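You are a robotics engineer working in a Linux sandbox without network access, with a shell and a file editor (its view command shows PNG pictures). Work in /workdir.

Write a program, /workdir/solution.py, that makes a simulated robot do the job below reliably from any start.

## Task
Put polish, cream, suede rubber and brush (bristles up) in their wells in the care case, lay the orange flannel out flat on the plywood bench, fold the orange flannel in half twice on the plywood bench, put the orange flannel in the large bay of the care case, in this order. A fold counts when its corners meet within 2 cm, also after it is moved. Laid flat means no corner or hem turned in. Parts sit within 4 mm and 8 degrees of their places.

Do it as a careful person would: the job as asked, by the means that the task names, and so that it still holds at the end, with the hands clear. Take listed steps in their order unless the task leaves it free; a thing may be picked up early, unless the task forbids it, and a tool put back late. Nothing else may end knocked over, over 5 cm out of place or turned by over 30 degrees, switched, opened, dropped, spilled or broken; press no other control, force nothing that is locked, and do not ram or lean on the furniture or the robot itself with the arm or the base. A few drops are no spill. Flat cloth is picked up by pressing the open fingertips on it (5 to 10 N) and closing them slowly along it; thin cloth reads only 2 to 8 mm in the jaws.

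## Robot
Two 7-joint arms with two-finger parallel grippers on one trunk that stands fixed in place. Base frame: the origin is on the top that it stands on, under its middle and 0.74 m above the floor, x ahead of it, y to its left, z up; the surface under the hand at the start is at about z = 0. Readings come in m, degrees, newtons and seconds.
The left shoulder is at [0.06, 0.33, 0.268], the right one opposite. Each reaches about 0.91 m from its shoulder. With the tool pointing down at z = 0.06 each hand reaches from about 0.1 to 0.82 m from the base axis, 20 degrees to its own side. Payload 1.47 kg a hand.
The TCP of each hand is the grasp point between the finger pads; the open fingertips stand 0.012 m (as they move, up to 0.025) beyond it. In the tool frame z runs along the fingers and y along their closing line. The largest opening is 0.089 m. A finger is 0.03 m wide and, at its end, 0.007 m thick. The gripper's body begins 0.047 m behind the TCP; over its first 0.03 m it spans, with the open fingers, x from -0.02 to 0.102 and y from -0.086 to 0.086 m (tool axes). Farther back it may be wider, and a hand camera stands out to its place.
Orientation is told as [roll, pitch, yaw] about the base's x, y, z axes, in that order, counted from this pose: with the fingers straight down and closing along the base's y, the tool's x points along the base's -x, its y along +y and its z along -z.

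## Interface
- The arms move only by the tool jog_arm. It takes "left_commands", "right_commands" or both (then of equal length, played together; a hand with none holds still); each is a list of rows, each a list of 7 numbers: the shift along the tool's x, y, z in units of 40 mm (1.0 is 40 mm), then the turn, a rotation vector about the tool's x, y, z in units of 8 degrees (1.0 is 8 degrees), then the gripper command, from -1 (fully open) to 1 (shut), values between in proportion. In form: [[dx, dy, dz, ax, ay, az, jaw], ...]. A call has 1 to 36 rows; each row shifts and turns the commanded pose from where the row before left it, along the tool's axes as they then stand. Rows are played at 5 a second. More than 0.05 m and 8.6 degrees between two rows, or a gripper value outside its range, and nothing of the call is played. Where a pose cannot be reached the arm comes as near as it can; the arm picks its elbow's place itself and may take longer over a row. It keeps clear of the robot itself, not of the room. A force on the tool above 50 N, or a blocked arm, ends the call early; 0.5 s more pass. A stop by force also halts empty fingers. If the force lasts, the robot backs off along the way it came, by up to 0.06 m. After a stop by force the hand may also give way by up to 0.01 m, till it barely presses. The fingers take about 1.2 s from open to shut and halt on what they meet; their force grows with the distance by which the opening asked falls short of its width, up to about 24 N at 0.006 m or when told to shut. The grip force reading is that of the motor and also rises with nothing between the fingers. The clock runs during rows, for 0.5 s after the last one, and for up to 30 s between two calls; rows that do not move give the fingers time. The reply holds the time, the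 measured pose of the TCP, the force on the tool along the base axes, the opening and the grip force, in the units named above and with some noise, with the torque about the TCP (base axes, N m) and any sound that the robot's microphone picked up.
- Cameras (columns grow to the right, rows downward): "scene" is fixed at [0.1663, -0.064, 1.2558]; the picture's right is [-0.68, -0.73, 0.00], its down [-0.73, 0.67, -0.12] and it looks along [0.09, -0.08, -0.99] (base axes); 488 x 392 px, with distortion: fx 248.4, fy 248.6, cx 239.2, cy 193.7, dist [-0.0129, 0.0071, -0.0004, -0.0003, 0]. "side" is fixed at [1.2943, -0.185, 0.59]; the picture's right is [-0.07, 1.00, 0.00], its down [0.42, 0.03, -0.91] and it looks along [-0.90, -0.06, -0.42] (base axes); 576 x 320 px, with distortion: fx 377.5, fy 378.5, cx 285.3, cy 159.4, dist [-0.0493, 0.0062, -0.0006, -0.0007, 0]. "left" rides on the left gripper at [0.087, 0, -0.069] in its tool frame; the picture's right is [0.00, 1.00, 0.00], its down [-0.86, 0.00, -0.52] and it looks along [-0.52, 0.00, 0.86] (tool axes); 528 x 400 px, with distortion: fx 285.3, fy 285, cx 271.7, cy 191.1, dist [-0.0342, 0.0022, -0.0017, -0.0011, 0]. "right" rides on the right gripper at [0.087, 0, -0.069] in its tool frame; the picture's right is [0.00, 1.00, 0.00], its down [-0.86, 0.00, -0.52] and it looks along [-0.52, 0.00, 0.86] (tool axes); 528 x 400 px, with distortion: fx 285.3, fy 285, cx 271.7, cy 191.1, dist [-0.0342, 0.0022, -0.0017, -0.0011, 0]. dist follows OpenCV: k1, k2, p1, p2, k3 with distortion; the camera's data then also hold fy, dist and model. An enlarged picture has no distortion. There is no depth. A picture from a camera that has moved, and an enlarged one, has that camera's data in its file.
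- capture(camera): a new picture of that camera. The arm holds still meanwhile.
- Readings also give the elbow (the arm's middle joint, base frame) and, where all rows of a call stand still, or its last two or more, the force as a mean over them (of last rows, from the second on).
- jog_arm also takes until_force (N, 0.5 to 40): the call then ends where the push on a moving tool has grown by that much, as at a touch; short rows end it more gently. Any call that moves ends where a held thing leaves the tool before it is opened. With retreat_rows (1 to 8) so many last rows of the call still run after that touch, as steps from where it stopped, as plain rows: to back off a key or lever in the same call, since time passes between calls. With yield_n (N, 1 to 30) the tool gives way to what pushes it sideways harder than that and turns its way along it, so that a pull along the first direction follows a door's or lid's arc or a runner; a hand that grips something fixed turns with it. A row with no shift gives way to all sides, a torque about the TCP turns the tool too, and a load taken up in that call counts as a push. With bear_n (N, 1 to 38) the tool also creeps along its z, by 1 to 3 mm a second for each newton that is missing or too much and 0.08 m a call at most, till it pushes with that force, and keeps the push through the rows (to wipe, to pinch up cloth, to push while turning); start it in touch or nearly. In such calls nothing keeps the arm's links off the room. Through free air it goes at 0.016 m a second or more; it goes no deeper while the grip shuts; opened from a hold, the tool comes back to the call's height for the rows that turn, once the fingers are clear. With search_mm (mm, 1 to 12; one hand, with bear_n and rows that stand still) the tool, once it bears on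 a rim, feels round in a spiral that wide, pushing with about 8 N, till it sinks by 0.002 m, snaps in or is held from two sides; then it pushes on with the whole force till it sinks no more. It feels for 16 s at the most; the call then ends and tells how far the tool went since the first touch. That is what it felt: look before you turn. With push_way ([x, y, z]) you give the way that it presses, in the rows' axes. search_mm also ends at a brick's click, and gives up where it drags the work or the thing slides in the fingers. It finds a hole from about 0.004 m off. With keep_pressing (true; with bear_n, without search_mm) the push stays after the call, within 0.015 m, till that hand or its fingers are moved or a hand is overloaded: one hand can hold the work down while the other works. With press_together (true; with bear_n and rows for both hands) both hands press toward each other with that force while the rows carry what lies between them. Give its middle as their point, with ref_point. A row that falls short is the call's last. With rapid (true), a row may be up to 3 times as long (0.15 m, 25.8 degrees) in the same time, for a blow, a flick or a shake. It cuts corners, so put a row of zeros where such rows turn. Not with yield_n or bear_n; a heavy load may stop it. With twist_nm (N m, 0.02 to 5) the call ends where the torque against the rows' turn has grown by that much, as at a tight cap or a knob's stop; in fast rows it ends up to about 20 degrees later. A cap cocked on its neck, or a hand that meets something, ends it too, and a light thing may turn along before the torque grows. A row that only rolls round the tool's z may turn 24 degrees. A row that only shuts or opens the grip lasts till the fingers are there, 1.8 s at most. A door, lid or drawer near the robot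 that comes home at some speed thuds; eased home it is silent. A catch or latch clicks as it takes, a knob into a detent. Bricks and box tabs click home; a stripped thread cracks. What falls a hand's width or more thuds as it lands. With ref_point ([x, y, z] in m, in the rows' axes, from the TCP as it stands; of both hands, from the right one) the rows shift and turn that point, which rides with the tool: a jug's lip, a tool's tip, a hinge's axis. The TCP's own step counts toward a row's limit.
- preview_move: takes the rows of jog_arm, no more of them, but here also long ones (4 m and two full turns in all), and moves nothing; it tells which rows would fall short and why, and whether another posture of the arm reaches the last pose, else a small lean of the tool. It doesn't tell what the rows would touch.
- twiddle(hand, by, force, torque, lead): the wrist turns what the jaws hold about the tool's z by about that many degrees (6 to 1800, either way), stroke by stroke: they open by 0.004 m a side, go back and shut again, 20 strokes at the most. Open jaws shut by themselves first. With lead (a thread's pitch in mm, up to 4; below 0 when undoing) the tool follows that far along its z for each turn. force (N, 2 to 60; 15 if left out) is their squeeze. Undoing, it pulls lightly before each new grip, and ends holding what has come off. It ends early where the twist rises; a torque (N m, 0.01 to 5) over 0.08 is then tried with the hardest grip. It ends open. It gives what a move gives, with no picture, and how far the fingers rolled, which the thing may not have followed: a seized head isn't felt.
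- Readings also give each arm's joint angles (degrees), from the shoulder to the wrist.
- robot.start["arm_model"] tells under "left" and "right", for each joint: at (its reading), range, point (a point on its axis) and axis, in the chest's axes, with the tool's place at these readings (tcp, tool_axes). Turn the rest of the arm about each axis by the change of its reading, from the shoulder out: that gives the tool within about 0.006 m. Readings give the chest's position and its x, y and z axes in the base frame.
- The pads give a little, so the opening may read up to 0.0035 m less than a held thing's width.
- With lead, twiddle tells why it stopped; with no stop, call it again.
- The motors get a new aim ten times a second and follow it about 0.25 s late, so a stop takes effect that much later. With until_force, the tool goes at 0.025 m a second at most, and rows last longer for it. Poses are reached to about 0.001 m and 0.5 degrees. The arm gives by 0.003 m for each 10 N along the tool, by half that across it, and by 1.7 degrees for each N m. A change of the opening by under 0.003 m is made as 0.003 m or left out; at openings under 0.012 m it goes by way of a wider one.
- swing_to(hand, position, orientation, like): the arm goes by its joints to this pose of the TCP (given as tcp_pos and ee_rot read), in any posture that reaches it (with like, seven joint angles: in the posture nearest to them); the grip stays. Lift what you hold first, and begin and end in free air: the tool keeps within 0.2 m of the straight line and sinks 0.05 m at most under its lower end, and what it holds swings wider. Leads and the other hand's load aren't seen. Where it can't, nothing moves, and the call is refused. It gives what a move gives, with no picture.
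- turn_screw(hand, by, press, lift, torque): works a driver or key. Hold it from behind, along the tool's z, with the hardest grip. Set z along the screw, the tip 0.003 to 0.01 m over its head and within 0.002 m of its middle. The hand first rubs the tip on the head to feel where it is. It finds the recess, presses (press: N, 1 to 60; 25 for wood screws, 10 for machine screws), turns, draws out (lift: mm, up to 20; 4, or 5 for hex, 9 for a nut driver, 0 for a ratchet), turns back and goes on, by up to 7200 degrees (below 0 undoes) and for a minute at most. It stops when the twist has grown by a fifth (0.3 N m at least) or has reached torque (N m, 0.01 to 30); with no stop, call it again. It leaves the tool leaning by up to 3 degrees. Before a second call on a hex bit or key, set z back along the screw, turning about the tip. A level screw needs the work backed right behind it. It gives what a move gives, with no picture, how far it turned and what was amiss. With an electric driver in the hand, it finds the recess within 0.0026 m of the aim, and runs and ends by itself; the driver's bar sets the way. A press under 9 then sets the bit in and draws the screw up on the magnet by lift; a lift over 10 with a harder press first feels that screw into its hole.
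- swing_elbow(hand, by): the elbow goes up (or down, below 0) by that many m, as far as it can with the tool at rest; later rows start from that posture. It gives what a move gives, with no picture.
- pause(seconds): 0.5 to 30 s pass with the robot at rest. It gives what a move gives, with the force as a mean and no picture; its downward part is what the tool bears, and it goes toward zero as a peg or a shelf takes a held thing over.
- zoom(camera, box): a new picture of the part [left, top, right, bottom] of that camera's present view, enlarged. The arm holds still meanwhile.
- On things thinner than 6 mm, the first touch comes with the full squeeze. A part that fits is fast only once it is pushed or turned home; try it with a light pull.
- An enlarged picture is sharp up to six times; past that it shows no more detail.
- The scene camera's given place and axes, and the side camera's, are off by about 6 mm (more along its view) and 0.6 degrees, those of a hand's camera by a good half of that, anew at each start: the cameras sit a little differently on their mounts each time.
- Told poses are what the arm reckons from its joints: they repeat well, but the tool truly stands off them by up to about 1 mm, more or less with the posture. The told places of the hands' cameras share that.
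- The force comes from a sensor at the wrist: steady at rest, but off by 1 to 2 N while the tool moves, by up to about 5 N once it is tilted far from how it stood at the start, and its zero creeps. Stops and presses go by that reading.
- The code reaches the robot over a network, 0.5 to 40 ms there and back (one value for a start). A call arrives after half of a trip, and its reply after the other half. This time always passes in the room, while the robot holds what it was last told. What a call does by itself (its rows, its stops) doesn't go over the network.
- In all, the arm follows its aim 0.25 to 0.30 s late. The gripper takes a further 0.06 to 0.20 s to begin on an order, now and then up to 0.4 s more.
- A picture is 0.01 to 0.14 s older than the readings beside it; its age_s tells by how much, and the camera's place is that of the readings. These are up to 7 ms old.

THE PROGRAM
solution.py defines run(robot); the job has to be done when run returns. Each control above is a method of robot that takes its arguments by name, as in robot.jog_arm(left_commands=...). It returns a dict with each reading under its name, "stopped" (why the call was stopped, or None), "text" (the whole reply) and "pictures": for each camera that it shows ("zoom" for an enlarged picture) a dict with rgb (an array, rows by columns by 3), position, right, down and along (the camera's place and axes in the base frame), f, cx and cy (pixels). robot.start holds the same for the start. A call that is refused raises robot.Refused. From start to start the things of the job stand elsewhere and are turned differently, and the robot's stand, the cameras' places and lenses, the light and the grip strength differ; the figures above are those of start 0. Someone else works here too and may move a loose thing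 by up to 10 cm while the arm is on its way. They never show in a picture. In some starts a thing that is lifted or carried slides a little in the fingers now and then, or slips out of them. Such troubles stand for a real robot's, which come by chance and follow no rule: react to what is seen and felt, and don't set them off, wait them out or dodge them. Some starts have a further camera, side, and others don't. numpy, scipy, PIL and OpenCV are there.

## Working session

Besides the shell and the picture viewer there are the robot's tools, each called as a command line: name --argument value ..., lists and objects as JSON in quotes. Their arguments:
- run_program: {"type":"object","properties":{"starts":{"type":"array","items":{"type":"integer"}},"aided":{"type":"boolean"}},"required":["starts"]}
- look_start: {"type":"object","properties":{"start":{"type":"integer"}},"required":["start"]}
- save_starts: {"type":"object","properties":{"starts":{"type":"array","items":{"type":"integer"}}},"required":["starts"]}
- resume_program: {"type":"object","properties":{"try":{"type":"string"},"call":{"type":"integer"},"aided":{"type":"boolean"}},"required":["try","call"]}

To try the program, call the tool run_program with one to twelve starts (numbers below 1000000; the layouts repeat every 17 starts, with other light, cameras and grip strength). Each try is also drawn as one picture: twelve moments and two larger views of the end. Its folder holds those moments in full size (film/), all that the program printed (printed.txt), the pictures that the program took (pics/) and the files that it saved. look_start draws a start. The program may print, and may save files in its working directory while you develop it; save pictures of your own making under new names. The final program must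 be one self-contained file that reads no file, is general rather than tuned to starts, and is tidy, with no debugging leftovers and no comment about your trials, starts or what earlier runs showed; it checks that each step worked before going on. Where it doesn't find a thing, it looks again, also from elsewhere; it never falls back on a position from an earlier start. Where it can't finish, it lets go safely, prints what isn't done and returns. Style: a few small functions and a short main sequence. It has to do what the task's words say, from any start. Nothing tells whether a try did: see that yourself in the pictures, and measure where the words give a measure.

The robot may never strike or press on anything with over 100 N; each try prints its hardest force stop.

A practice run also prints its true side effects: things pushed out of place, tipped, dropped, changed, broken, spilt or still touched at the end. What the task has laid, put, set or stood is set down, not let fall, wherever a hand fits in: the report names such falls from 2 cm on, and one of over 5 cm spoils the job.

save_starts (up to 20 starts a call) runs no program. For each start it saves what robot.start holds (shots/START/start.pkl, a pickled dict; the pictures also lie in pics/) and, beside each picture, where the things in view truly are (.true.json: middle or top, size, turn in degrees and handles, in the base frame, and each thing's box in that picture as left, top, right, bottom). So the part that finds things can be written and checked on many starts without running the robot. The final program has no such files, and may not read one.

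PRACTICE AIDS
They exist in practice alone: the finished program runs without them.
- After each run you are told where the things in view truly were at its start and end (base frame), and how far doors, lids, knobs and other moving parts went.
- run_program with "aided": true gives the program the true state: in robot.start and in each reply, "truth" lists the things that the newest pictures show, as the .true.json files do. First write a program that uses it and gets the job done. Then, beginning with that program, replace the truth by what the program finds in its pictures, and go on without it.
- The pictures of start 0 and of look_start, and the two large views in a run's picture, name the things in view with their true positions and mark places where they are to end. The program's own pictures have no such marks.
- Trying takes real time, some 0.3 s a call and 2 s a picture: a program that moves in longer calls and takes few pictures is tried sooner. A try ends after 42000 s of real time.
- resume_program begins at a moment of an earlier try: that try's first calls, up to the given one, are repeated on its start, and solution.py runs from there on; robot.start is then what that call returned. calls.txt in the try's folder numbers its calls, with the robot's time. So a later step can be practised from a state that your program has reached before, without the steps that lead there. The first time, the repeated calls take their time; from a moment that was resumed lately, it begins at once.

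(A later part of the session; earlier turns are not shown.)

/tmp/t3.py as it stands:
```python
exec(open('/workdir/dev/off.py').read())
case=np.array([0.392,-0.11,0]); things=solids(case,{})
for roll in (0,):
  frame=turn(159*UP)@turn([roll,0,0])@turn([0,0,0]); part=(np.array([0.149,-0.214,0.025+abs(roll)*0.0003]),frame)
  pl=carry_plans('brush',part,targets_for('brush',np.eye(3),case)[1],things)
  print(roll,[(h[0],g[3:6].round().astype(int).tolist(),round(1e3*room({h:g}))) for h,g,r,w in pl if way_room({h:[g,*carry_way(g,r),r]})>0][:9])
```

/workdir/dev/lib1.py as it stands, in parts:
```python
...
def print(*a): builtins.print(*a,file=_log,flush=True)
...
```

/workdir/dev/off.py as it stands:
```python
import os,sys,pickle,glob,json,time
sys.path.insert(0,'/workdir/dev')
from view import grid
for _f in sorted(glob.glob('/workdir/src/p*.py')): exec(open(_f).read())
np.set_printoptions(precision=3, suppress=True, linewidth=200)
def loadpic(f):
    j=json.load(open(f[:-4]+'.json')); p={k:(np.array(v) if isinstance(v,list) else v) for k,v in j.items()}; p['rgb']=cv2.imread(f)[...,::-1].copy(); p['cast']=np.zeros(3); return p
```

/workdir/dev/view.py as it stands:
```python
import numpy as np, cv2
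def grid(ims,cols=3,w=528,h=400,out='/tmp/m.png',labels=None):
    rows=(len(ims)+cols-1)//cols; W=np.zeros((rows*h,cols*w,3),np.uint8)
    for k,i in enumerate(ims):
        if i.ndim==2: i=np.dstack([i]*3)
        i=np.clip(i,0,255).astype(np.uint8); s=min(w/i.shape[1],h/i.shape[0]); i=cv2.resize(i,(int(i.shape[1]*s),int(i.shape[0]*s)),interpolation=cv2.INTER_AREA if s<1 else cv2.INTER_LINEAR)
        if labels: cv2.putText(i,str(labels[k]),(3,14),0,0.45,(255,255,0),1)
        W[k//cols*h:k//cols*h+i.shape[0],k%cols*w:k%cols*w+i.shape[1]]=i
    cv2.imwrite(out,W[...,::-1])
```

```bash
cd /workdir; cat dev/d2.py dev/dbg.py dev/mk.sh dev/cq.sh dev/g.py; dev/cq.sh 052
```

```text
import traceback
FILM=[]
def tr(): return TRUTH.get('orange flannel')
def corners(): return np.array(tr()['own_corners']) if tr() else np.zeros((4,3))
def keep(im,tag):
    im=im.copy(); cv2.putText(im,tag,(3,im.shape[0]-8),0,0.7*im.shape[0]/330,(255,255,255),2); cv2.imwrite('f%02d.jpg'%len(FILM),im[...,::-1]); FILM.append(tag)
def truth_text():
    if not tr(): return ''
    C=corners(); o=tr()['lies_open']; g=sorted(round(1000*norm(C[i]-C[j])) for i,j in itertools.combinations(range(4),2))
    if 0.4<o<0.6 and g[1]<70:
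        P=sorted(itertools.combinations(range(4),2),key=lambda p:norm(C[p[0]]-C[p[1]]))[:2]; P.sort(key=lambda p:-C[p[0]][1])
        return 'open %.2f top-low %s'%(o,[(np.sign(C[j][2]-C[i][2]+1e-6)*(C[j]-C[i])*1000).round().astype(int).tolist() for i,j in P])
    if g[-1]<70: return 'open %.2f G %d %s'%(o,g[-1],np.c_[((C-C.mean(0))@turn(45*UP))[:,:2]*1000,C[:,2]*1000].round().astype(int).tolist())
    return 'open %.2f g %s z %s'%(o,g[:2],(C[:,2]*1000).round().astype(int).tolist())
LASTF=[None]
_fi=flannel_in
def flannel_in(picture,middle,half,case):
    r=_fi(picture,middle,half,case); LASTF[0]=(picture,middle,r); return r
def show(tag):
    picture,middle,r=LASTF[0]
    if r is None: keep(picture['rgb'],tag+' none'); return
    half=max(0.12,r.size[0]*0.68); plan,pl=from_above(picture,r.middle+0.002*UP,half,half/165); im=plan['rgb'].copy(); px=lambda q:tuple(((q-pl[0,0])[:2]/(half/165)).round().astype(int).tolist())
    if tr():
        for i,k in enumerate(on_plane(picture,project(picture,corners()),0.002)): cv2.circle(im,px(k),3,(0,255,255),1)
    for t in r.tips[:6]: cv2.putText(im,'%.0f'%t.doubt,px(t.at-0.012*heading(t.into)),0,0.5,(255,255,255),1)
    n=len(FILM); keep(im,'%d %s %.2f'%(n,tag,tr()['lies_open'] if tr() else 0)); pickle.dump((picture,tr(),middle),open('top_%02d%s.pkl'%(n,tag),'wb'))
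    log('#%d %s t%.0f'%(n,tag,ARMS[0].robot.clock),(r.size*1000).round().astype(int).tolist(),'dent %.0f r%.0f s%.0f'%(r.dent*1000,r.ridge*100,r.share*100),[k for k in range(3) if has_shape(r,k)],truth_text())
_ff=find_flannel
def find_flannel(*a):
    r=_ff(*a); show('f')
    if len(FILM)>LIMIT: raise Unfinished('practice limit')
    return r
LIMIT=26
_sc=second_grips
def second_grips(*a):
    r=_sc(*a); show('k'); log('   spin',a[3],[round(1000*norm(s['right'].at-a[2])) for s in r]); return r
def mishap_logged(name):
    f=globals()[name]
    def g(*a):
        log(name) if name!='flatten' else 0
        try: return f(*a)
        except Mishap as e:
            tb=traceback.extract_tb(e.__traceback__); log('  MISHAP t%.0f'%ARMS[0].robot.clock,'>'.join('%s:%d'%(t.name,t.lineno) for t in tb[1:] if t.name!='g'),[a[0].width(h) for h in SIDE]); raise
    globals()[name]=g
for _n in ('flatten','fold_once','fold_again','put_in_bay'): mishap_logged(_n)
_pi=pinch
_pr=press
Z={}
def press(arms,poses,f):
    _pr(arms,poses,f); Z.clear(); Z.update({h[0]+('%d'%round(float(norm(arms.at[h][4:6]))/12) if norm(arms.at[h][4:6])>6 else ''):round(1000*float(standing(arms.at[h])),1) for h in poses})
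def pinch(arms,poses,*a):
    r=None
    try: r=_pi(arms,poses,*a); return r
    finally: log('   pinch' if r else '   NOPINCH',' '.join('%s=%s'%z for z in Z.items()),[round(1000*arms.width(h),1) for h in poses if arms.width(h)<0.03])
_st=stretch
def stretch(arms,s,m):
    r=_st(arms,s,m)
    if abs(r-0.26)>0.008: log('   sp %.0f>%.0f'%(1000*s,1000*r))
    return r
_sp=spread
def spread(arms,spots,middle,ending,*a):
    r=_sp(arms,spots,middle,ending,*a)
    if r and ending is OVER_EDGE: log('   EDGE')
    return r
_pn=pin
def pin(a,w):
    _pn(a,w)
_be=begin
def begin(arms,o):
    r=_be(arms,o)
    if r is None: log('   no plan',{h:len(x) for h,x in o.items()})
    return r
_fs=find_site
def find_site(arms,case):
    r=_fs(arms,case); c=np.array(TRUTH['wooden care case']['centre']) if 'wooden care case' in TRUTH else np.r_[case[:2]-[0,0.1],0]
    log('site',case.round(3),'edge err out/along',((r.edge-c-[0.1005,0.5675,0])@turn(45*UP)*1000)[:2].round(1),'front err %.1f'%(1000*(r.place[0]+FRONT-c[0]-0.155)),'cast',arms.cast,'mount',arms.mount); return r
_gf=grip_faces
def grip_faces(arms,*a): r=_gf(arms,*a); log('   faces',arms.width('left'),arms.force('left')); return r
_run=run
def run(robot):
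    _run(robot); log('END t%.0f'%ARMS[0].robot.clock,truth_text())
import builtins, pickle
np.set_printoptions(precision=4, suppress=True, linewidth=200)
_log=open('log.txt','w')
def log(*a): builtins.print(*a,file=_log,flush=True)
TRUTH={}
class Spy:
    def __init__(s,r):
        s.r=r; s.start=r.start; s.Refused=r.Refused; s.clock=0; TRUTH.update({t['name']:t for t in r.start.get('truth',[])})
    def __getattr__(s,n):
        def f(**kw):
            try: o=getattr(s.r,n)(**kw)
            except s.Refused as e: log('  REFUSED t',s.clock,n,kw.get('hand'),np.round(kw.get('position',0),2),str(e)[:160]); raise
            pass; TRUTH.update({t['name']:t for t in o.get('truth',[])}); s.clock=o.get('clock',s.clock)
            if o.get('stopped') and 'until_force' not in kw and 'search_mm' not in kw: log('  STOP t',s.clock,o['stopped'][:100],n,{k:v for k,v in kw.items() if 'commands' not in k},[o[h+'_joint angles'] for h in SIDE])
            if n=='swing_to' and np.abs(np.array(o[kw['hand']+'_joint angles'])-kw['like']).max()>15: log('  POSTURE',kw['hand'],np.round(kw['position'],2),np.round(kw['like']),o[kw['hand']+'_joint angles'])
            return o
        return f
_move=Arms.move
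def _m(s,way,*a,**kw):
    ok=_move(s,way,*a,**kw)
    for h,w in way.items():
        e=s.at[h]-np.atleast_2d(w)[-1]
        if not s.last['stopped'] and 'bear_n' not in kw and (norm(e[:3])>0.007 or norm(e[3:6])>2.5): log('  SHORT t',s.last['clock'],h,np.atleast_2d(w)[-1],e,s.last[h+'_joint angles'],s.last[h+'_ft_force'],s.last['text'][:200].split('clock')[0])
    return ok
Arms.move=_m
def traced(name,fmt):
    f=globals()[name]
    def g(*a,**k):
        r=f(*a,**k)
        try: log(name,'t=%.0f'%(ARMS[0].last['clock']),fmt(r,*a))
        except Exception as e: log(name,'fmt error',repr(e))
        return r
    globals()[name]=g
ARMS=[]
_init=Arms.__init__
def _i(s,r): _init(s,Spy(r)); ARMS.append(s)
Arms.__init__=_i
TN={'polish':'red polish tin','cream':'blue cream jar','rubber':'grey suede rubber','brush':'shoe brush'}
_on=outline_near
NF=[0]
def outline_near(name,picture,place,within):
    r=_on(name,picture,place,within)
    if r is None: NF[0]+=1; log('  no outline',name,NF[0]); pickle.dump((name,picture,place),open('fail%d.pkl'%NF[0],'wb'))
    return r
_tr=Arms.travel
def _t(s,goals,*a):
    r=_tr(s,goals,*a)
    if not r: log('  no travel t',s.last['clock'],{h:p[:6].round(2).tolist() for h,p in goals.items()})
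    return r
Arms.travel=_t
def terr(n,m):
    t=TRUTH.get(TN[n]); return ((m-t['centre'])*1e3).round(1).tolist()+[t['tilt']] if t else None
_feel=Arms.feel
def _f(s,h,*a): z=s.at[h].copy(); _feel(s,h,*a); log('  feel',((s.at[h]-z)[:3]*1e3).round(1),s.last['text'][:160].split('clock')[0].strip())
Arms.feel=_f
traced('measure_part',lambda r,a,n,p,c:(n,r and (r[0].round(3).tolist(),round(tilt(r[1][:,2])),terr(n,r[0]))))
traced('approach',lambda r,a,n,pl:'%s %s %s of %d'%(r[0],r[1][:6].round(2).tolist(),r[2][3:6].round(0),len(pl)))
traced('still_there',lambda r,p,n,pt:bool(r))
traced('case_still_at',lambda r,p,c:(r,r or pickle.dump((p,c),open('case%.0f.pkl'%ARMS[0].last['clock'],'wb'))))
traced('pick',lambda r,a,h,g,w:(r,a.width(h)))
_bo=back_off
def back_off(arms,hand,jaw): log('  release at',arms.at[hand][:3],arms.force(hand),arms.width(hand)); _bo(arms,hand,jaw)
#!/bin/bash
cd /workdir; cat src/p*.py dev/dbg.py "$@" > solution.py; python -c "import ast;ast.parse(open('solution.py').read())"
#!/bin/bash
# cq.sh RUN [extra grep -v]: compact cloth log
cd /workdir; dev/cl.sh $1 "REFUSED|POSTURE|^site|no travel|${2:-^zzz}" | sed 's/stopped in row.*left the tool.*/left the tool/; s/:[0-9]*>/>/g; s/ open / /; s/ dent / d/; s/ f t/ t/; s/ g \[.*//; s/ k t[0-9]* .*\] \(0\.[0-9]*\).*/k/; s/^\(  SHORT t [0-9.]* [a-z]*\).*/\1/; s/ \[\] / /' | tr '\n' ' ' | sed 's/#\([0-9]*\) t/\n#\1 t/g; s/==/\n==/g; s/  */ /g'; echo
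import sys,glob,cv2; sys.path.insert(0,'/workdir/dev')
from view import grid
F=[]
for a in sys.argv[3:]:
    run,nums=a.split(':'); F+=['/workdir/runs/%s/f%02d.jpg'%(run,int(n)) for n in nums.split(',')]
w=int(sys.argv[2]); grid([cv2.imread(f)[...,::-1] for f in F],int(sys.argv[1]),w,w)

== start0 
#0 t259 [207,176] d64 r27 s27 0.28 pinch l=1.4 [2.4] #1k spin 0 [261] NOPINCH r=2.4 [] #2k spin 90 [187,224] pinch r=1.7 [2.4] sp 186>228 
#3 t384 [298,238] d11 r13 s79 0.79 pinch l=1.1 r=1.7 [2.4,2.4] EDGE 
#4 t437 [298,233] d11 r11 s77 0.82 
#5 t465 [299,298] d10 r6 s100 [0] 1.00 fold_once pinch l=1.5 r=1.5 [2.4,2.4] 
#6 t514 [297,152] d8 r4 s51 [1] 0.50 top-low [[-3,-5,1],[3,-3,0]] fold_again 
#7 t534 [297,151] d10 r5 s50 [1] 0.51 top-low [[-5,-1,5],[0,-3,0]] faces 0.0027 [ 0.2 -0.1 0.4] 
#8 t563 [152,152] d6 r7 s26 [2] 0.27 G 7 [[4,1,3],[1,0,2],[-2,-2,7],[-3,1,6]] put_in_bay 
#9 t587 [152,151] d7 r8 s26 [2] 0.27 G 6 [[-3,-1,2],[0,1,0],[1,1,5],[2,-1,3]] faces 0.0048 [ 0.4 -0.3 1.8] 
#10 t645 [148,145] d4 r3 s25 [2] 0.26 G 7 [[0,-1,19],[-1,3,19],[-1,-2,25],[2,0,23]] END t648 0.26 G 7 [[0,-1,19],[-1,3,19],[-1,-2,25],[2,0,23]] 
== start1 
#0 t327 [226,157] d61 r24 s26 0.26 no plan {'left': 10,'right': 3} pinch l=0.9 [2.9] #1k spin 0 [242,255] NOPINCH r=2.1 [] pinch r=1.8 [2.3] sp 254>278 
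#2 t428 [294,259] d131 r19 s64 0.65 pinch l=1.0 r=1.4 [2.3,2.9] EDGE 
#3 t481 [298,224] d9 r6 s75 0.78 
#4 t510 [299,298] d7 r7 s100 [0] 0.98 fold_once pinch l=1.1 r=1.4 [2.3,2.3] 
#5 t561 [302,152] d8 r3 s51 [1] 0.52 top-low [[-1,3,1],[-4,4,0]] fold_again 
#6 t584 [298,151] d9 r11 s50 [1] 0.51 top-low [[1,3,0],[0,6,0]] faces 0.0029 [-2. -2.3 4.1] 
#7 t613 [154,149] d6 r10 s26 [2] 0.26 G 7 [[0,-2,7],[-1,-1,1],[3,1,2],[-3,1,6]] put_in_bay 
#8 t636 [152,150] d5 r8 s26 [2] 0.27 G 7 [[0,2,7],[0,0,1],[-3,-1,2],[3,-1,6]] faces 0.0049 [-2.4 -2.2 4.8] 
#9 t697 [149,145] d7 r2 s24 [2] 0.27 G 12 [[-3,-4,25],[1,4,18],[2,1,19],[1,0,24]] END t700 0.27 G 12 [[-3,-4,25],[1,4,18],[2,1,19],[1,0,24]] 
== start11 
#0 t270 [207,180] d56 r29 s32 0.32 pinch l=1.5 [2.3] #1k spin 0 [] #2k spin 90 [228] pinch r=1.3 [3.2] sp 227>269 
#3 t374 [313,215] d130 r28 s49 0.49 pinch l=1.2 r=1.3 [2.3,2.9] 
#4 t428 [305,253] d13 r19 s85 0.83 pinch l=1.1 r=1.3 [2.3,2.3] EDGE 
#5 t478 [301,195] d8 r7 s66 0.68 
#6 t509 [308,257] d12 r10 s87 0.84 pinch l=1.4 r=1.2 [2.3,2.3] EDGE 
#7 t562 [300,209] d5 r7 s71 0.74 
#8 t594 [307,257] d9 r7 s87 0.86 pinch l=1.5 r=1.0 [2.3,2.3] EDGE 
#9 t652 [301,210] d5 r6 s71 0.73 
#10 t681 [307,257] d8 r7 s88 0.84 pinch l=1.2 r=1.2 [2.9,2.3] EDGE 
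#11 t738 [300,210] d5 r6 s71 0.73 
#12 t767 [307,257] d9 r7 s88 0.85 pinch l=1.3 r=0.9 [2.3,2.3] EDGE 
#13 t816 [301,210] d5 r6 s71 0.73 
#14 t847 [307,257] d8 r7 s88 0.85 pinch l=1.3 r=1.2 [2.3,2.3] EDGE 
#15 t895 [301,209] d5 r8 s71 0.73 
#16 t929 [307,257] d8 r7 s88 0.85 pinch l=1.3 r=1.0 [2.3,2.3] EDGE 
#17 t977 [301,210] d6 r7 s71 0.73 
#18 t1007 [307,257] d8 r7 s88 0.85 pinch l=1.2 r=0.9 [2.3,2.3] EDGE 
#19 t1052 [301,209] d5 r7 s71 0.73 
#20 t1084 [307,257] d8 r7 s88 0.85 pinch l=1.3 r=0.9 [2.3,2.3] EDGE 
#21 t1140 [300,209] d5 r9 s71 0.73 
#22 t1170 [306,258] d9 r7 s87 0.85 pinch l=1.3 r=1.3 [2.9,2.3] EDGE 
#23 t1227 [300,210] d5 r6 s71 0.73 
#24 t1258 [306,257] d8 r7 s88 0.86 pinch l=1.2 r=1.1 [2.3,2.9] EDGE 
#25 t1308 [301,210] d5 r6 s72 0.73 
#26 t1338 [306,258] d8 r7 s88 0.86 END t1342 0.86 
== start13 
#0 t264 [199,167] d87 r26 s24 0.24 pinch l=0.8 [2.9] #1k spin 0 [190,250,293] pinch r=1.2 [2.4] 
#2 t353 [299,262] d25 r22 s81 0.82 pinch l2=1.5 r=1.3 [2.4,2.4] sp 251>251 SHORT t 392.8 left SHORT t 392.8 right EDGE 
#3 t400 [297,231] d16 r10 s75 0.79 
#4 t429 [298,295] d10 r8 s99 [0] 1.00 fold_once pinch l=0.9 r=1.4 [2.4,2.4] 
#5 t480 [300,150] d4 r4 s51 [1] 0.53 top-low [[-2,-3,1],[-5,-4,2]] fold_again 
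#6 t502 [295,150] d6 r10 s50 [1] 0.51 top-low [[-3,-1,2],[-6,1,2]] faces 0.0029 [-1.2 -0.5 3.5] 
#7 t531 [153,150] d11 r8 s26 [2] 0.27 put_in_bay 
#8 t555 [154,149] d11 r8 s25 [2] 0.26 faces 0.0044 [-0.7 -0.9 4.8] 
#9 t612 [152,147] d10 r4 s25 [2] 0.25 END t615 0.25 
== start14 
#0 t266 [199,197] d84 r29 s29 0.30 NOPINCH l1=2.8 [] pinch l=1.6 [2.4] #1k spin 0 [244] NOPINCH r=1.2 [] #2k spin 0 [195,253] NOPINCH r=4.3 [] pinch r=1.2 [2.0] sp 252>306 
#3 t430 [279,232] d146 r27 s45 0.45 NOPINCH l=1.7 r=2.5 [] NOPINCH l=2.7 r=1.5 [] NOPINCH l=3.1 [] NOPINCH l=3.3 [] pinch l=1.6 [2.4] #4k spin 0 [] #5k spin 90 [255,202,252] NOPINCH r=2.8 [] pinch r=1.8 [2.4] sp 201>237 
#6 t624 [295,240] d32 r22 s77 0.76 NOPINCH l1=1.8 r=1.3 [] pinch l=1.6 [2.0] #7k spin 0 [193,255] NOPINCH r=6.9 [] NOPINCH r=-0.1 [] #8k spin 90 [204,240] NOPINCH r=3.2 [] NOPINCH r=5.7 [] #9k spin 0 [199] NOPINCH r=3.7 [] #10k spin -90 [234,203,216] NOPINCH r=2.9 [] pinch r=1.7 [2.4] sp 202>232 
#11 t891 [288,279] d28 r25 s84 0.83 pinch l=1.9 r=1.8 [2.4,3.2] sp 219>219 EDGE 
#12 t943 [301,237] d32 r15 s74 0.77 
#13 t971 [300,294] d23 r18 s94 0.93 pinch l1=1.2 r=1.4 [2.4,2.8] sp 243>243 EDGE 
#14 t1030 [298,222] d17 r11 s72 0.75 
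#15 t1060 [300,298] d16 r13 s100 [0] 0.99 fold_once pinch l=1.5 r=1.4 [2.4,2.4] 
#16 t1108 [304,150] d14 r7 s51 [1] 0.52 top-low [[17,-9,8],[-6,11,4]] fold_again 
#17 t1129 [300,152] d15 r14 s50 0.51 top-low [[7,-14,12],[4,12,4]] faces 0.0028 [-2. 0. 6.] 
#18 t1160 [157,154] d13 r11 s26 [2] 0.27 G 23 [[-4,3,1],[4,10,2],[-4,0,16],[4,-13,6]] put_in_bay 
#19 t1181 [157,151] d41 r21 s23 0.25 G 69 [[-18,15,-63],[8,6,-55],[18,6,-43],[-7,-27,-9]] MISHAP t1181 put_in_bay>slide_to_edge:1384 [0.0888,0.04] 
#20 t1204 [157,151] d39 r22 s24 0.25 G 69 [[-18,15,-63],[8,6,-55],[18,6,-43],[-7,-27,-9]] NOPINCH l=5.9 [] NOPINCH l=4.4 [] NOPINCH l=12.4 [] NOPINCH l=4.1 [] pinch l=3.6 [2.4] #21k spin 0 [178] NOPINCH r=3.0 [] #22k spin 0 [185] NOPINCH r1=3.4 [] #23k spin -90 [220] pinch r=1.5 [2.4] 
#24 t1411 [248,243] d107 r26 s49 0.49 NOPINCH l=2.1 r=2.7 [] NOPINCH l=2.1 [] NOPINCH l=2.8 [] NOPINCH l=3.1 [] NOPINCH l=2.8 [] pinch l=2.2 [2.4] #25k spin 0 [] #26k spin 90 [] #27k spin 0 [] #28k spin -90 [] #29k spin 0 [] #30k spin 45 [] #31k spin -45 [] 
#32 t1666 [187,181] d40 r26 s30 0.30 END t1670 0.30 
== start15 
#0 t296 [191,161] d74 r23 s22 0.22 NOPINCH l=3.8 [] NOPINCH l=7.1 [] NOPINCH l=3.0 [] NOPINCH l2=6.7 [] NOPINCH l=3.5 [] pinch l1=3.0 [2.3] #1k spin 0 [258,248] pinch r=1.3 [2.3] sp 257>305 
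#2 t448 [292,215] d147 r17 s38 0.39 NOPINCH l=1.3 r=2.6 [] pinch l=1.3 [2.3] #3k spin 0 [258] NOPINCH r=2.7 [] #4k spin 0 [263] NOPINCH r=2.3 [] #5k spin -90 [271] NOPINCH r=2.7 [] #6k spin 180 [207,189] NOPINCH r=2.2 [] no plan {'left': 1,'right': 10} #7k spin 0 [269] NOPINCH r=1.9 [] #8k spin 45 [253,249] NOPINCH r=2.3 [] NOPINCH r=2.5 [] #9k spin -45 [273,259] pinch r=1.6 [2.0] sp 272>320 
#10 t813 [343,207] d122 r21 s52 0.53 pinch l=1.6 r=1.9 [2.0,2.0] 
#11 t866 [338,191] d107 r23 s45 0.45 pinch l=2.0 [2.9] #12k spin 0 [242,269] NOPINCH r=2.6 [] NOPINCH r=1.5 [] #13k spin 90 [218] pinch r=1.8 [2.9] sp 217>271 
#14 t1018 [342,166] d83 r26 s43 0.44 NOPINCH l=2.4 [] pinch l=1.6 [2.9] #15k spin 0 [] #16k spin 90 [] #17k spin 0 [187] NOPINCH r=2.8 [] #18k spin -90 [187,184] pinch r=1.5 [2.3] sp 186>240 
#19 t1202 [335,164] d111 r24 s33 0.33 NOPINCH l=3.0 [] pinch l=1.8 [2.3] #20k spin 0 [222,214] NOPINCH r=3.9 [] NOPINCH r=3.6 [] #21k spin 90 [193] NOPINCH r=6.9 [] #22k spin 0 [216,219] NOPINCH r=4.7 [] NOPINCH r=2.9 [] #23k spin -90 [194] NOPINCH r2=2.9 [] #24k spin 0 [] #25k spin 45 [201,245] NOPINCH r=4.5 [] NOPINCH r=2.5 [] #26k spin -45 [207,239] NOPINCH r=3.4 [] NOPINCH r=2.8 [] 
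#27 t1540 [334,151] d84 r23 s37 0.37 END t1543 0.37 
== start2 
#0 t355 [204,178] d80 r23 s30 0.30 NOPINCH l=4.8 [] NOPINCH l=2.3 [] NOPINCH l1=4.9 [] pinch l=6.6 [2.3] #1k spin 0 [190,175] pinch r=1.6 [2.3] sp 189>225 
#2 t487 [305,161] d79 r29 s38 0.38 NOPINCH l=2.2 r=2.1 [] NOPINCH l=2.2 [] pinch l=1.6 [2.8] #3k spin 0 [220] NOPINCH r=2.3 [] #4k spin 90 [192,212] NOPINCH r=2.5 [] NOPINCH r1=2.2 [] #5k spin 0 [] #6k spin -90 [273] pinch r=1.3 [2.3] sp 272>296 
#7 t722 [381,178] d109 r22 s49 0.49 pinch l=1.6 r=1.8 [3.2,2.8] 
#8 t784 [352,141] d101 r24 s32 0.33 NOPINCH l=40.9 [] NOPINCH l=4.7 [] NOPINCH l=2.5 [] pinch l=1.8 [2.1] #9k spin 0 [243,272] NOPINCH r=2.6 [] pinch r=1.9 [3.7] sp 271>295 
#10 t936 [373,155] d99 r22 s40 0.40 NOPINCH l=12.7 [] pinch l=1.6 [2.3] #11k spin 0 [247,201,226] NOPINCH r=4.8 [] NOPINCH r=3.2 [] NOPINCH r=3.1 [] #12k spin 0 [196,279,234] NOPINCH r=2.1 [] NOPINCH r=14.0 [] NOPINCH r=3.1 [] #13k spin -90 [252] NOPINCH r=2.4 [] #14k spin 180 [240,240] no plan {'left': 1,'right': 10} no plan {'left': 1,'right': 8} #15k spin 0 [273] NOPINCH r=2.8 [] #16k spin 45 [171,278] no plan {'left': 1,'right': 8} NOPINCH r=2.2 [] #17k spin -45 [258,230] NOPINCH r=2.8 [] NOPINCH r=3.3 [] 
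#18 t1285 [310,115] d56 r22 s28 0.29 pinch l=1.9 [2.8] #19k spin 0 [] #20k spin 90 [244,204,228] NOPINCH r=4.7 [] NOPINCH r=3.6 [] NOPINCH r=4.8 [] #21k spin 0 [] #22k spin -90 [178,282] NOPINCH r=3.0 [] pinch r=1.4 [2.1] sp 281>323 
#23 t1491 [401,190] d124 r20 s48 0.49 pinch l=1.1 r=1.5 [2.3,2.8] 
#24 t1544 [298,236] d61 r22 s69 0.68 pinch l1=1.6 r=1.8 [2.3,2.3] EDGE 
#25 t1600 [301,223] d36 r15 s67 0.70 
#26 t1629 [298,297] d35 r28 s95 0.96 END t1632 0.96 
== start3 
#0 t329 [209,173] d63 r29 s28 0.28 pinch l=1.6 [1.9] #1k spin 0 [253,201,239] NOPINCH r=2.7 [] NOPINCH r=2.9 [] NOPINCH r=2.6 [] #2k spin 90 [246,216] NOPINCH r=2.9 [] NOPINCH r=3.6 [] #3k spin 0 [216,223] NOPINCH r=3.1 [] NOPINCH r=3.9 [] #4k spin -90 [255,183,205] NOPINCH r=2.7 [] NOPINCH r=3.4 [] NOPINCH r=3.0 [] #5k spin 0 [251,222] NOPINCH r=2.8 [] NOPINCH r=3.1 [] #6k spin 45 [203,211] NOPINCH r=5.3 [] NOPINCH r=3.6 [] #7k spin -45 [237,231] NOPINCH r=3.1 [] NOPINCH r=2.8 [] 
#8 t730 [314,133] d66 r25 s32 0.32 NOPINCH l=2.0 [] pinch l=1.2 [4.0] #9k spin 0 [225] NOPINCH r=3.0 [] #10k spin 90 [228] NOPINCH r=3.3 [] #11k spin 0 [256] NOPINCH r=2.6 [] #12k spin -90 [251,252] NOPINCH r=3.7 [] NOPINCH r=2.3 [] #13k spin 0 [224] NOPINCH r=2.2 [] #14k spin 45 [211] NOPINCH r=2.0 [] #15k spin -45 [192,226] NOPINCH r=4.0 [] NOPINCH r=3.0 [] 
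#16 t1048 [309,135] d66 r21 s33 0.33 NOPINCH l=2.5 [] NOPINCH l=5.6 [] NOPINCH l=2.3 [] NOPINCH l=2.5 [] pinch l=3.3 [1.9] #17k spin 0 [224] NOPINCH r=2.1 [] #18k spin 90 [192] NOPINCH r=2.4 [] #19k spin 0 [241,242,186] NOPINCH r=2.4 [] NOPINCH r=2.7 [] NOPINCH r=4.1 [] #20k spin -90 [235,233] NOPINCH r=2.3 [] NOPINCH r=2.7 [] #21k spin 0 [244,243] NOPINCH r=2.7 [] NOPINCH r=2.5 [] #22k spin 45 [214,220] NOPINCH r=2.5 [] NOPINCH r=2.2 [] #23k spin -45 [231] NOPINCH r=2.5 [] 
#24 t1445 [284,165] d53 r24 s37 0.37 NOPINCH l=2.6 r=3.1 [] NOPINCH l=2.2 [] NOPINCH l=2.7 [] NOPINCH l=2.3 [] NOPINCH l=1.1 [] NOPINCH l=2.5 [] pinch l=2.6 [1.9] #25k spin 0 [206] NOPINCH r=3.5 [] #26k spin 90 [183] NOPINCH r=3.6 [] #27k spin 0 [222,194] NOPINCH r=2.5 [] no plan {'left': 1,'right': 5} #28k spin 180 [] #29k spin 0 [212,189] NOPINCH r=2.5 [] no plan {'left': 1,'right': 4} #30k spin 45 [199,195] no plan {'left': 1,'right': 4} NOPINCH r=3.3 [] #31k spin -45 [206] NOPINCH r=3.0 [] 
#32 t1802 [229,140] d48 r23 s28 0.28 END t1805 0.28 
== start4 
#0 t259 [193,187] d56 r24 s32 0.33 pinch l=1.0 [2.0] #1k spin 0 [268] pinch r=1.5 [2.0] sp 267>291 
#2 t352 [288,270] d169 r21 s53 0.53 NOPINCH l=1.1 r=3.2 [] pinch l=2.0 r=1.1 [2.9,2.9] sp 220>238 
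#3 t430 [302,243] d28 r21 s80 0.80 pinch l=1.2 r=1.1 [2.9,2.9] EDGE 
#4 t484 [297,240] d18 r12 s77 0.80 
#5 t513 [298,298] d18 r16 s99 0.97 pinch l=1.0 r=1.1 [2.9,2.9] EDGE 
#6 t565 [296,240] d13 r15 s79 0.82 
#7 t595 [298,297] d15 r14 s100 [0] 0.99 fold_once pinch l=1.3 r=1.2 [2.9,2.3] 
#8 t650 [302,153] d8 r14 s51 [1] 0.52 top-low [[8,-11,19],[-3,-2,1]] fold_again 
#9 t671 [299,152] d12 r16 s50 [1] 0.50 top-low [[0,-11,26],[-4,1,1]] faces 0.0029 [0.5 0. 2.2] 
#10 t701 [154,153] d8 r8 s26 [2] 0.26 G 22 [[2,6,3],[3,4,1],[-2,1,21],[-2,-11,2]] put_in_bay 
#11 t726 [154,152] d9 r8 s26 [2] 0.27 G 16 [[-2,-5,1],[-3,-2,-1],[2,-1,14],[3,8,1]] 
#12 t744 [153,152] d9 r8 s26 [2] 0.27 G 17 [[-2,-5,0],[-4,-2,-1],[2,-1,14],[4,8,0]] faces 0.0048 [-0.6 -0.4 3.9] 
#13 t803 [149,149] d6 r2 s25 [2] 0.27 G 17 [[1,-1,20],[-1,0,18],[1,-3,34],[-1,4,20]] END t807 0.27 G 17 [[1,-1,20],[-1,0,18],[1,-3,34],[-1,4,20]] 
== start6 
#0 t266 [198,178] d43 r26 s30 0.30 pinch l=1.5 [2.4] #1k spin 0 [187,246] NOPINCH r=3.0 [] pinch r=2.0 [7.3] sp 245>287 
#2 t364 [376,166] d106 r21 s42 0.42 NOPINCH l=3.6 r=1.4 [] NOPINCH l=2.7 [] NOPINCH l=1.9 [] NOPINCH l=2.7 [] pinch l=1.5 [2.9] #3k spin 0 [216,256] NOPINCH r=2.2 [] NOPINCH r=2.5 [] #4k spin 90 [193,194,175] NOPINCH r=3.1 [] NOPINCH r=3.6 [] NOPINCH r=2.6 [] #5k spin 0 [217,204,242] NOPINCH r=3.5 [] NOPINCH r=2.6 [] NOPINCH r=2.6 [] #6k spin -90 [237] pinch r=1.8 [2.0] sp 236>272 
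#7 t700 [271,254] d161 r26 s44 0.45 NOPINCH l=1.3 r=2.0 [] NOPINCH l=1.8 [] pinch l=1.8 [2.0] #8k spin 0 [250] NOPINCH r=1.2 [] #9k spin 90 [173] NOPINCH r=4.9 [] #10k spin 0 [] #11k spin -90 [248] NOPINCH r=1.1 [] #12k spin 0 [208,250] pinch r=1.7 [2.0] sp 207>237 
#13 t976 [274,185] d42 r27 s44 0.44 NOPINCH l=3.8 r=2.6 [] NOPINCH l=4.2 [] NOPINCH l=1.6 [] NOPINCH l=3.9 [] NOPINCH l=1.5 [] NOPINCH l=2.7 [] NOPINCH l=1.4 [] MISHAP t1126 flatten>first_grip:1302 [0.0343,0.0341] 
#14 t1131 [270,193] d47 r24 s47 0.47 NOPINCH l=1.9 r=1.3 [] NOPINCH l=5.9 [] pinch l=1.5 [2.4] #15k spin 0 [185,280] pinch r=1.9 [2.9] sp 184>190 
#16 t1272 [282,238] d24 r20 s72 0.71 NOPINCH l=2.1 r=2.3 [] NOPINCH l=1.4 r=1.0 [] NOPINCH l=4.2 [] pinch l1=1.7 [2.4] #17k spin 0 [257,248] pinch r=1.7 [2.9] sp 256>274 
#18 t1420 [384,198] d118 r23 s51 0.52 SHORT t 1445.4 right pinch l=1.4 r=1.5 [2.4,2.9] sp 237>249 
#19 t1471 [299,271] d26 r21 s88 0.86 pinch l=1.5 r=1.2 [2.4,2.0] sp 242>248 EDGE 
#20 t1517 [314,216] d25 r14 s70 0.73 
#21 t1549 [301,287] d40 r19 s88 0.87 SHORT t 1578.8 right pinch l=1.6 r=1.3 [2.4,2.0] EDGE 
#22 t1604 [307,231] d31 r15 s73 0.76 
#23 t1634 [302,292] d47 r21 s91 0.90 SHORT t 1659.5 right pinch l=1.6 r=1.3 [2.4,2.4] EDGE 
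#24 t1683 [303,237] d36 r17 s76 0.79 
#25 t1713 [301,295] d54 r17 s93 0.91 SHORT t 1745.1 right pinch l=1.8 r=1.4 [2.4,2.4] EDGE 
#26 t1767 [301,237] d36 r16 s77 0.80 END t1770 0.80 
== start7 
#0 t322 [240,178] d91 r28 s31 0.31 NOPINCH l=2.1 [] pinch l=1.3 [2.9] #1k spin 0 [197,235] pinch r=1.7 [2.9] sp 196>232 
#2 t440 [297,255] d19 r20 s84 0.83 pinch l=1.2 r=1.1 [2.9,2.9] EDGE 
#3 t488 [297,224] d35 r6 s73 0.74 
#4 t517 [300,298] d40 r9 s97 0.96 pinch l=1.1 r=1.1 [2.9,2.3] EDGE 
#5 t570 [298,238] d6 r8 s80 0.83 
#6 t599 [301,299] d7 r4 s101 [0] 1.00 fold_once pinch l=1.1 r=1.2 [2.9,2.3] 
#7 t653 [304,152] d8 r4 s52 [1] 0.52 top-low [[1,4,6],[-3,9,6]] fold_again 
#8 t674 [302,151] d8 r6 s51 [1] 0.51 top-low [[4,3,6],[3,9,6]] faces 0.0029 [-1.2 -1.3 3.5] 
#9 t703 [155,152] d7 r10 s26 [2] 0.27 G 15 [[1,-2,1],[-3,1,8],[-6,1,1],[8,0,4]] put_in_bay 
#10 t725 [153,151] d7 r8 s26 [2] 0.27 G 15 [[-1,2,1],[3,-1,8],[6,-2,0],[-8,1,3]] faces 0.0049 [-1.3 -1.2 2.8] 
#11 t785 [153,146] d9 r4 s25 [2] 0.26 G 16 [[-2,6,18],[2,-2,23],[7,3,18],[-7,-6,19]] END t788 0.26 G 16 [[-2,6,18],[2,-2,23],[7,3,18],[-7,-6,19]] 
== start9 
#0 t231 [196,190] d73 r25 s29 0.30 pinch l=1.0 [2.4] #1k spin 0 [275] NOPINCH r=2.0 [] #2k spin 90 [229] NOPINCH r=4.0 [] #3k spin 0 [274] pinch r=1.4 [2.4] sp 273>291 
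#4 t387 [303,239] d136 r24 s49 0.49 pinch l=1.1 r=1.9 [2.4,2.4] sp 213>237 
#5 t444 [299,239] d15 r20 s78 0.78 pinch l=1.1 r=1.2 [2.4,2.4] EDGE 
#6 t489 [296,204] d25 r11 s65 0.67 
#7 t519 [302,257] d21 r15 s84 0.82 pinch l=0.8 r=1.4 [2.4,2.4] EDGE 
#8 t569 [297,210] d28 r11 s66 0.70 
#9 t600 [305,256] d25 r20 s84 0.83 pinch l=1.0 r=1.3 [2.4,2.4] EDGE 
#10 t650 [299,220] d28 r12 s70 0.73 
#11 t679 [304,256] d25 r20 s84 0.83 pinch l=0.9 r=1.5 [2.4,2.4] EDGE 
#12 t726 [298,218] d28 r13 s69 0.73 
#13 t755 [306,255] d25 r21 s85 0.83 pinch l=0.8 r=1.5 [2.4,2.4] EDGE 
#14 t808 [298,222] d28 r12 s70 0.73 
#15 t837 [304,254] d24 r22 s84 0.83 pinch l=0.9 r=1.5 [2.4,2.4] EDGE 
#16 t891 [298,221] d28 r12 s70 0.73 
#17 t922 [305,255] d24 r21 s85 0.84 pinch l=1.0 r=1.4 [2.7,2.4] EDGE 
#18 t973 [299,221] d28 r12 s70 0.73 
#19 t1003 [304,254] d25 r21 s85 0.83 pinch l=0.7 r=1.4 [2.4,2.4] EDGE 
#20 t1053 [299,222] d28 r12 s70 0.73 
#21 t1085 [305,254] d25 r21 s84 0.82 pinch l=0.7 r=1.5 [2.4,2.4] EDGE 
#22 t1138 [299,220] d28 r12 s70 0.73 
#23 t1168 [305,255] d24 r20 s85 0.82 pinch l=1.0 r=1.6 [2.4,2.4] EDGE 
#24 t1216 [299,221] d28 r11 s70 0.73 
#25 t1244 [305,254] d24 r22 s84 0.82 pinch l=1.0 r=1.4 [2.4,2.4] EDGE 
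#26 t1295 [299,221] d28 r12 s70 0.73 END t1297 0.73 
```

```bash
cd /workdir; python dev/g.py 4 400 052_start11:3,4,5,6 052_start9:4,5,6,7 052_start6:19,21,23,25; ls runs/052_start11 | head -80
```

```text
calls.txt
f00.jpg
f01.jpg
f02.jpg
f03.jpg
f04.jpg
f05.jpg
f06.jpg
f07.jpg
f08.jpg
f09.jpg
f10.jpg
f11.jpg
f12.jpg
f13.jpg
f14.jpg
f15.jpg
f16.jpg
f17.jpg
f18.jpg
f19.jpg
f20.jpg
f21.jpg
f22.jpg
f23.jpg
f24.jpg
f25.jpg
f26.jpg
film
film.png
log.txt
pics
printed.txt
solution.py
top_00f.pkl
top_01k.pkl
top_02k.pkl
top_03f.pkl
top_04f.pkl
top_05f.pkl
top_06f.pkl
top_07f.pkl
top_08f.pkl
top_09f.pkl
top_10f.pkl
top_11f.pkl
top_12f.pkl
top_13f.pkl
top_14f.pkl
top_15f.pkl
top_16f.pkl
top_17f.pkl
top_18f.pkl
top_19f.pkl
top_20f.pkl
top_21f.pkl
top_22f.pkl
top_23f.pkl
top_24f.pkl
top_25f.pkl
top_26f.pkl
```

View /tmp/m.png

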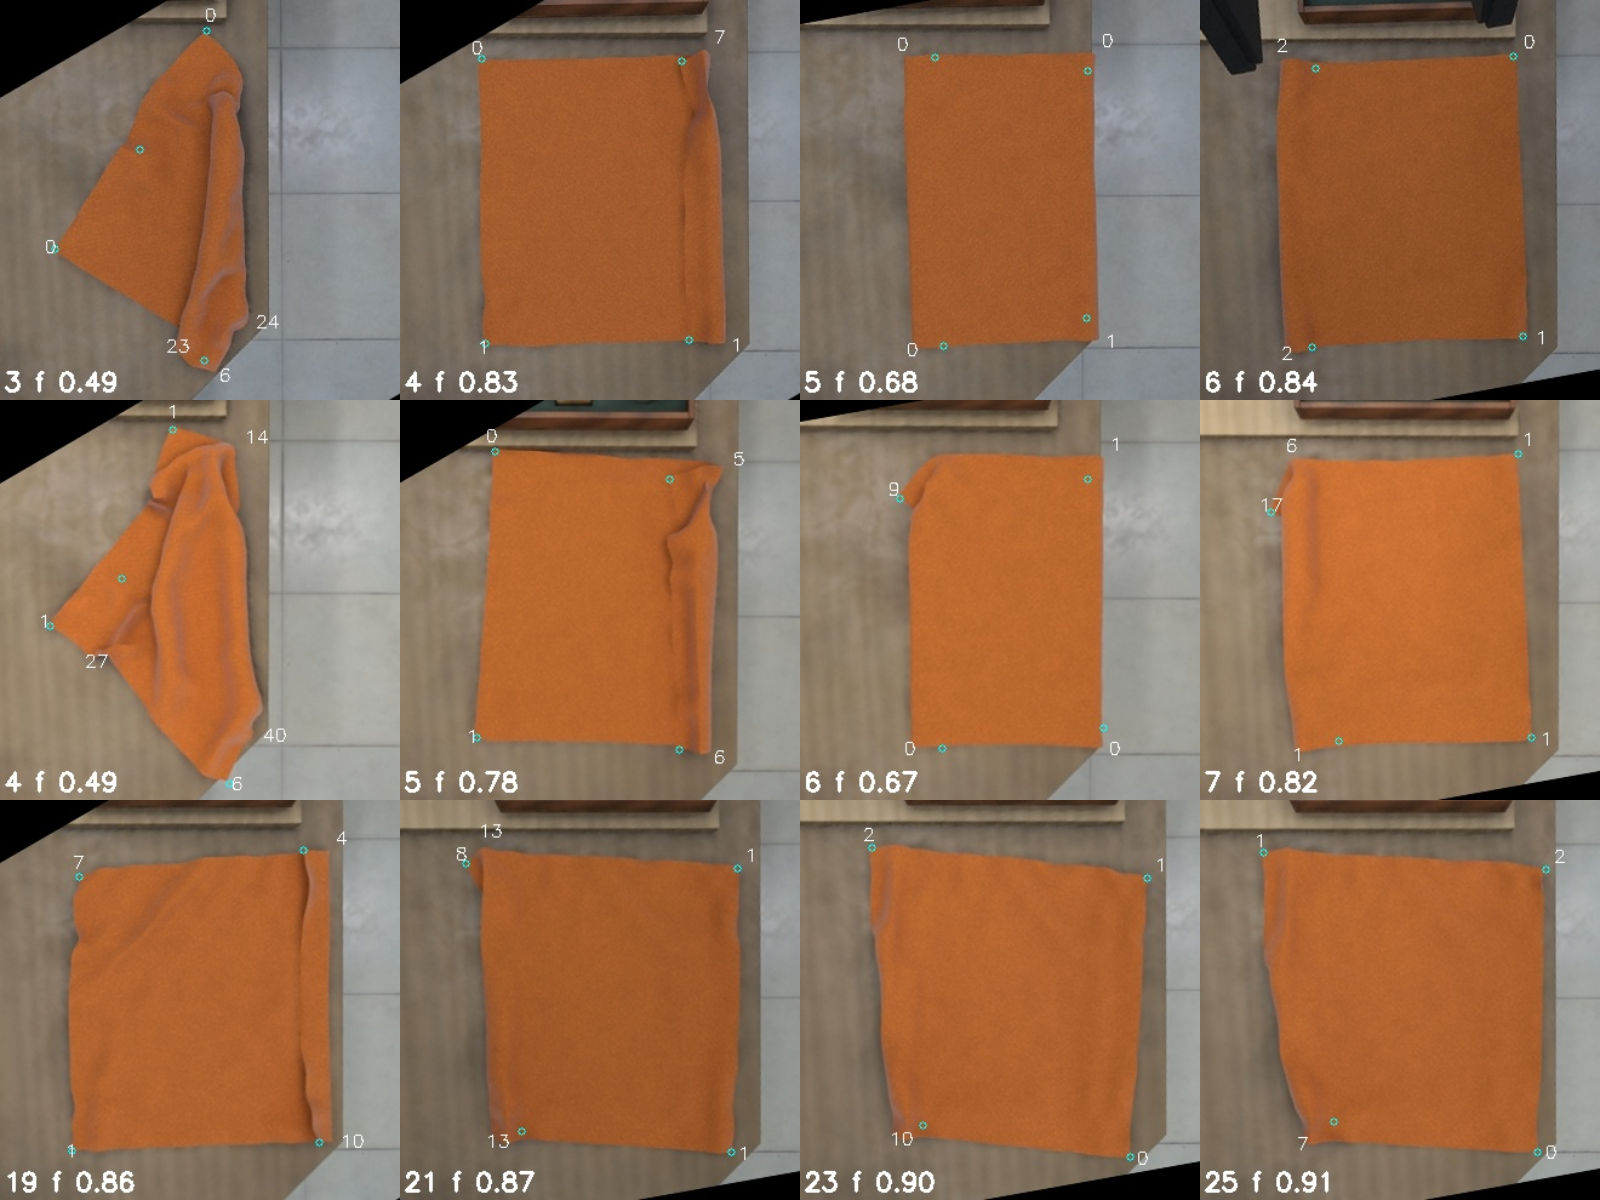

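```bash
cd /workdir; grep -l rapid dev/* runs/*/solution.py 2>/dev/null | head -20; ls runs/052_start11/film; cat dev/t3.py; ls dev; python - <<'E'
import pickle,glob
for s in range(17):
    try:
        d=pickle.load(open(f'shots/{s}/start.pkl','rb')); print(s,list(d['pictures']),end='; ')
    except Exception as e: print(s,e)
E
```

```text
00_0s.png
01_36s.png
02_85s.png
03_125s.png
04_202s.png
05_300s.png
06_477s.png
07_660s.png
08_820s.png
09_959s.png
10_1187s.png
11_1342s.png
A=np.array
def lock(arms,tag):
    arms.robot.capture(camera='left'); C=corners(); log(tag,'t%.0f'%arms.robot.clock,(1000*norm(C-np.roll(C,1,0))).round(),(C[1]*1000).round())
def scrape(arms,at,way,j0,j1,force):
    ways=begin(arms,{'left':[(cost,[raised(p,0.08),p,raised(p,0.01)]) for cost,p in pinches('left',at,way,j0)]})
    press(arms,{'left':ways['left'][1]},force)
    arms.move({'left':[with_finger_still(arms.at['left'],j,heading(way)) for j in np.linspace(j0,j1,10)]},rest=3,bear_n=force)
    arms.move({'left':raised(arms.at['left'],0.05)},step=0.015)
def run(robot):
    arms=Arms(robot); case=A([0.392,-0.06,0.037]); arms.cast={'left':A([-0.0199,-0.0061,0]),'right':A([-0.0251,-0.0053,0])}
    arms.mount={'left':A([0.0016,0.0016,0.0037,0.0352,0.1406,0.1246]),'right':A([0.0018,0.0006,-0.0021,0.077,-0.0746,-0.0945])}
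    site=Site(case,A([0.4925,0.4075,0]),A([0.387,0.195,0]))
    f=find_flannel(arms,case,site.place)
    box=lambda f,w:Tip(f.middle+0.2086*heading(wrap(f.yaw,90)+w),wrap(f.yaw,90)+w+180)
    log('spread',spread(arms,site,box(f,135),box(f,-135),True))
    f=find_flannel(arms,case,site.place)
    for force in (3,7):
        C=corners()
        if norm(C-np.roll(C,1,0)).min()>0.285: return
        t=min((box(f,w) for w in (45,135,225,315)),key=lambda t:norm(t.at-C[1]))
        scrape(arms,t.at+0.06*heading(t.into),t.into+180,0.01,0.075,force)
        f=find_flannel(arms,case,site.place)
c0.py
c1.py
c2.py
c3.py
c4.py
c5.py
c6.py
c7.py
cl.py
cl.sh
cq.sh
cs.sh
d2.py
dbg.py
e1.py
e2.py
e3.py
e4.py
e5.py
e6.py
e7.py
ed.py
fv.py
g.py
kin.py
ld.py
lib0.py
lib1.py
mk.sh
model.py
mont.py
off.py
q1.py
r1.py
see.py
sl.sh
t1.py
t2.py
t3.py
tp.py
view.py
x1.py
x2.py
x3.py
x4.py
x5.py
x6.py
x7.py
0 ['scene', 'right', 'left', 'side']; 1 ['scene', 'right', 'left', 'side']; 2 ['scene', 'right', 'left', 'side']; 3 ['scene', 'right', 'left', 'side']; 4 ['scene', 'right', 'left', 'side']; 5 ['scene', 'right', 'left', 'side']; 6 ['scene', 'right', 'left', 'side']; 7 ['scene', 'right', 'left', 'side']; 8 ['scene', 'right', 'left', 'side']; 9 ['scene', 'right', 'left', 'side']; 10 ['scene', 'right', 'left', 'side']; 11 ['scene', 'right', 'left', 'side']; 12 ['scene', 'right', 'left', 'side']; 13 ['scene', 'right', 'left', 'side']; 14 ['scene', 'right', 'left', 'side']; 15 ['scene', 'right', 'left', 'side']; 16 ['scene', 'right', 'left', 'side']; 
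```

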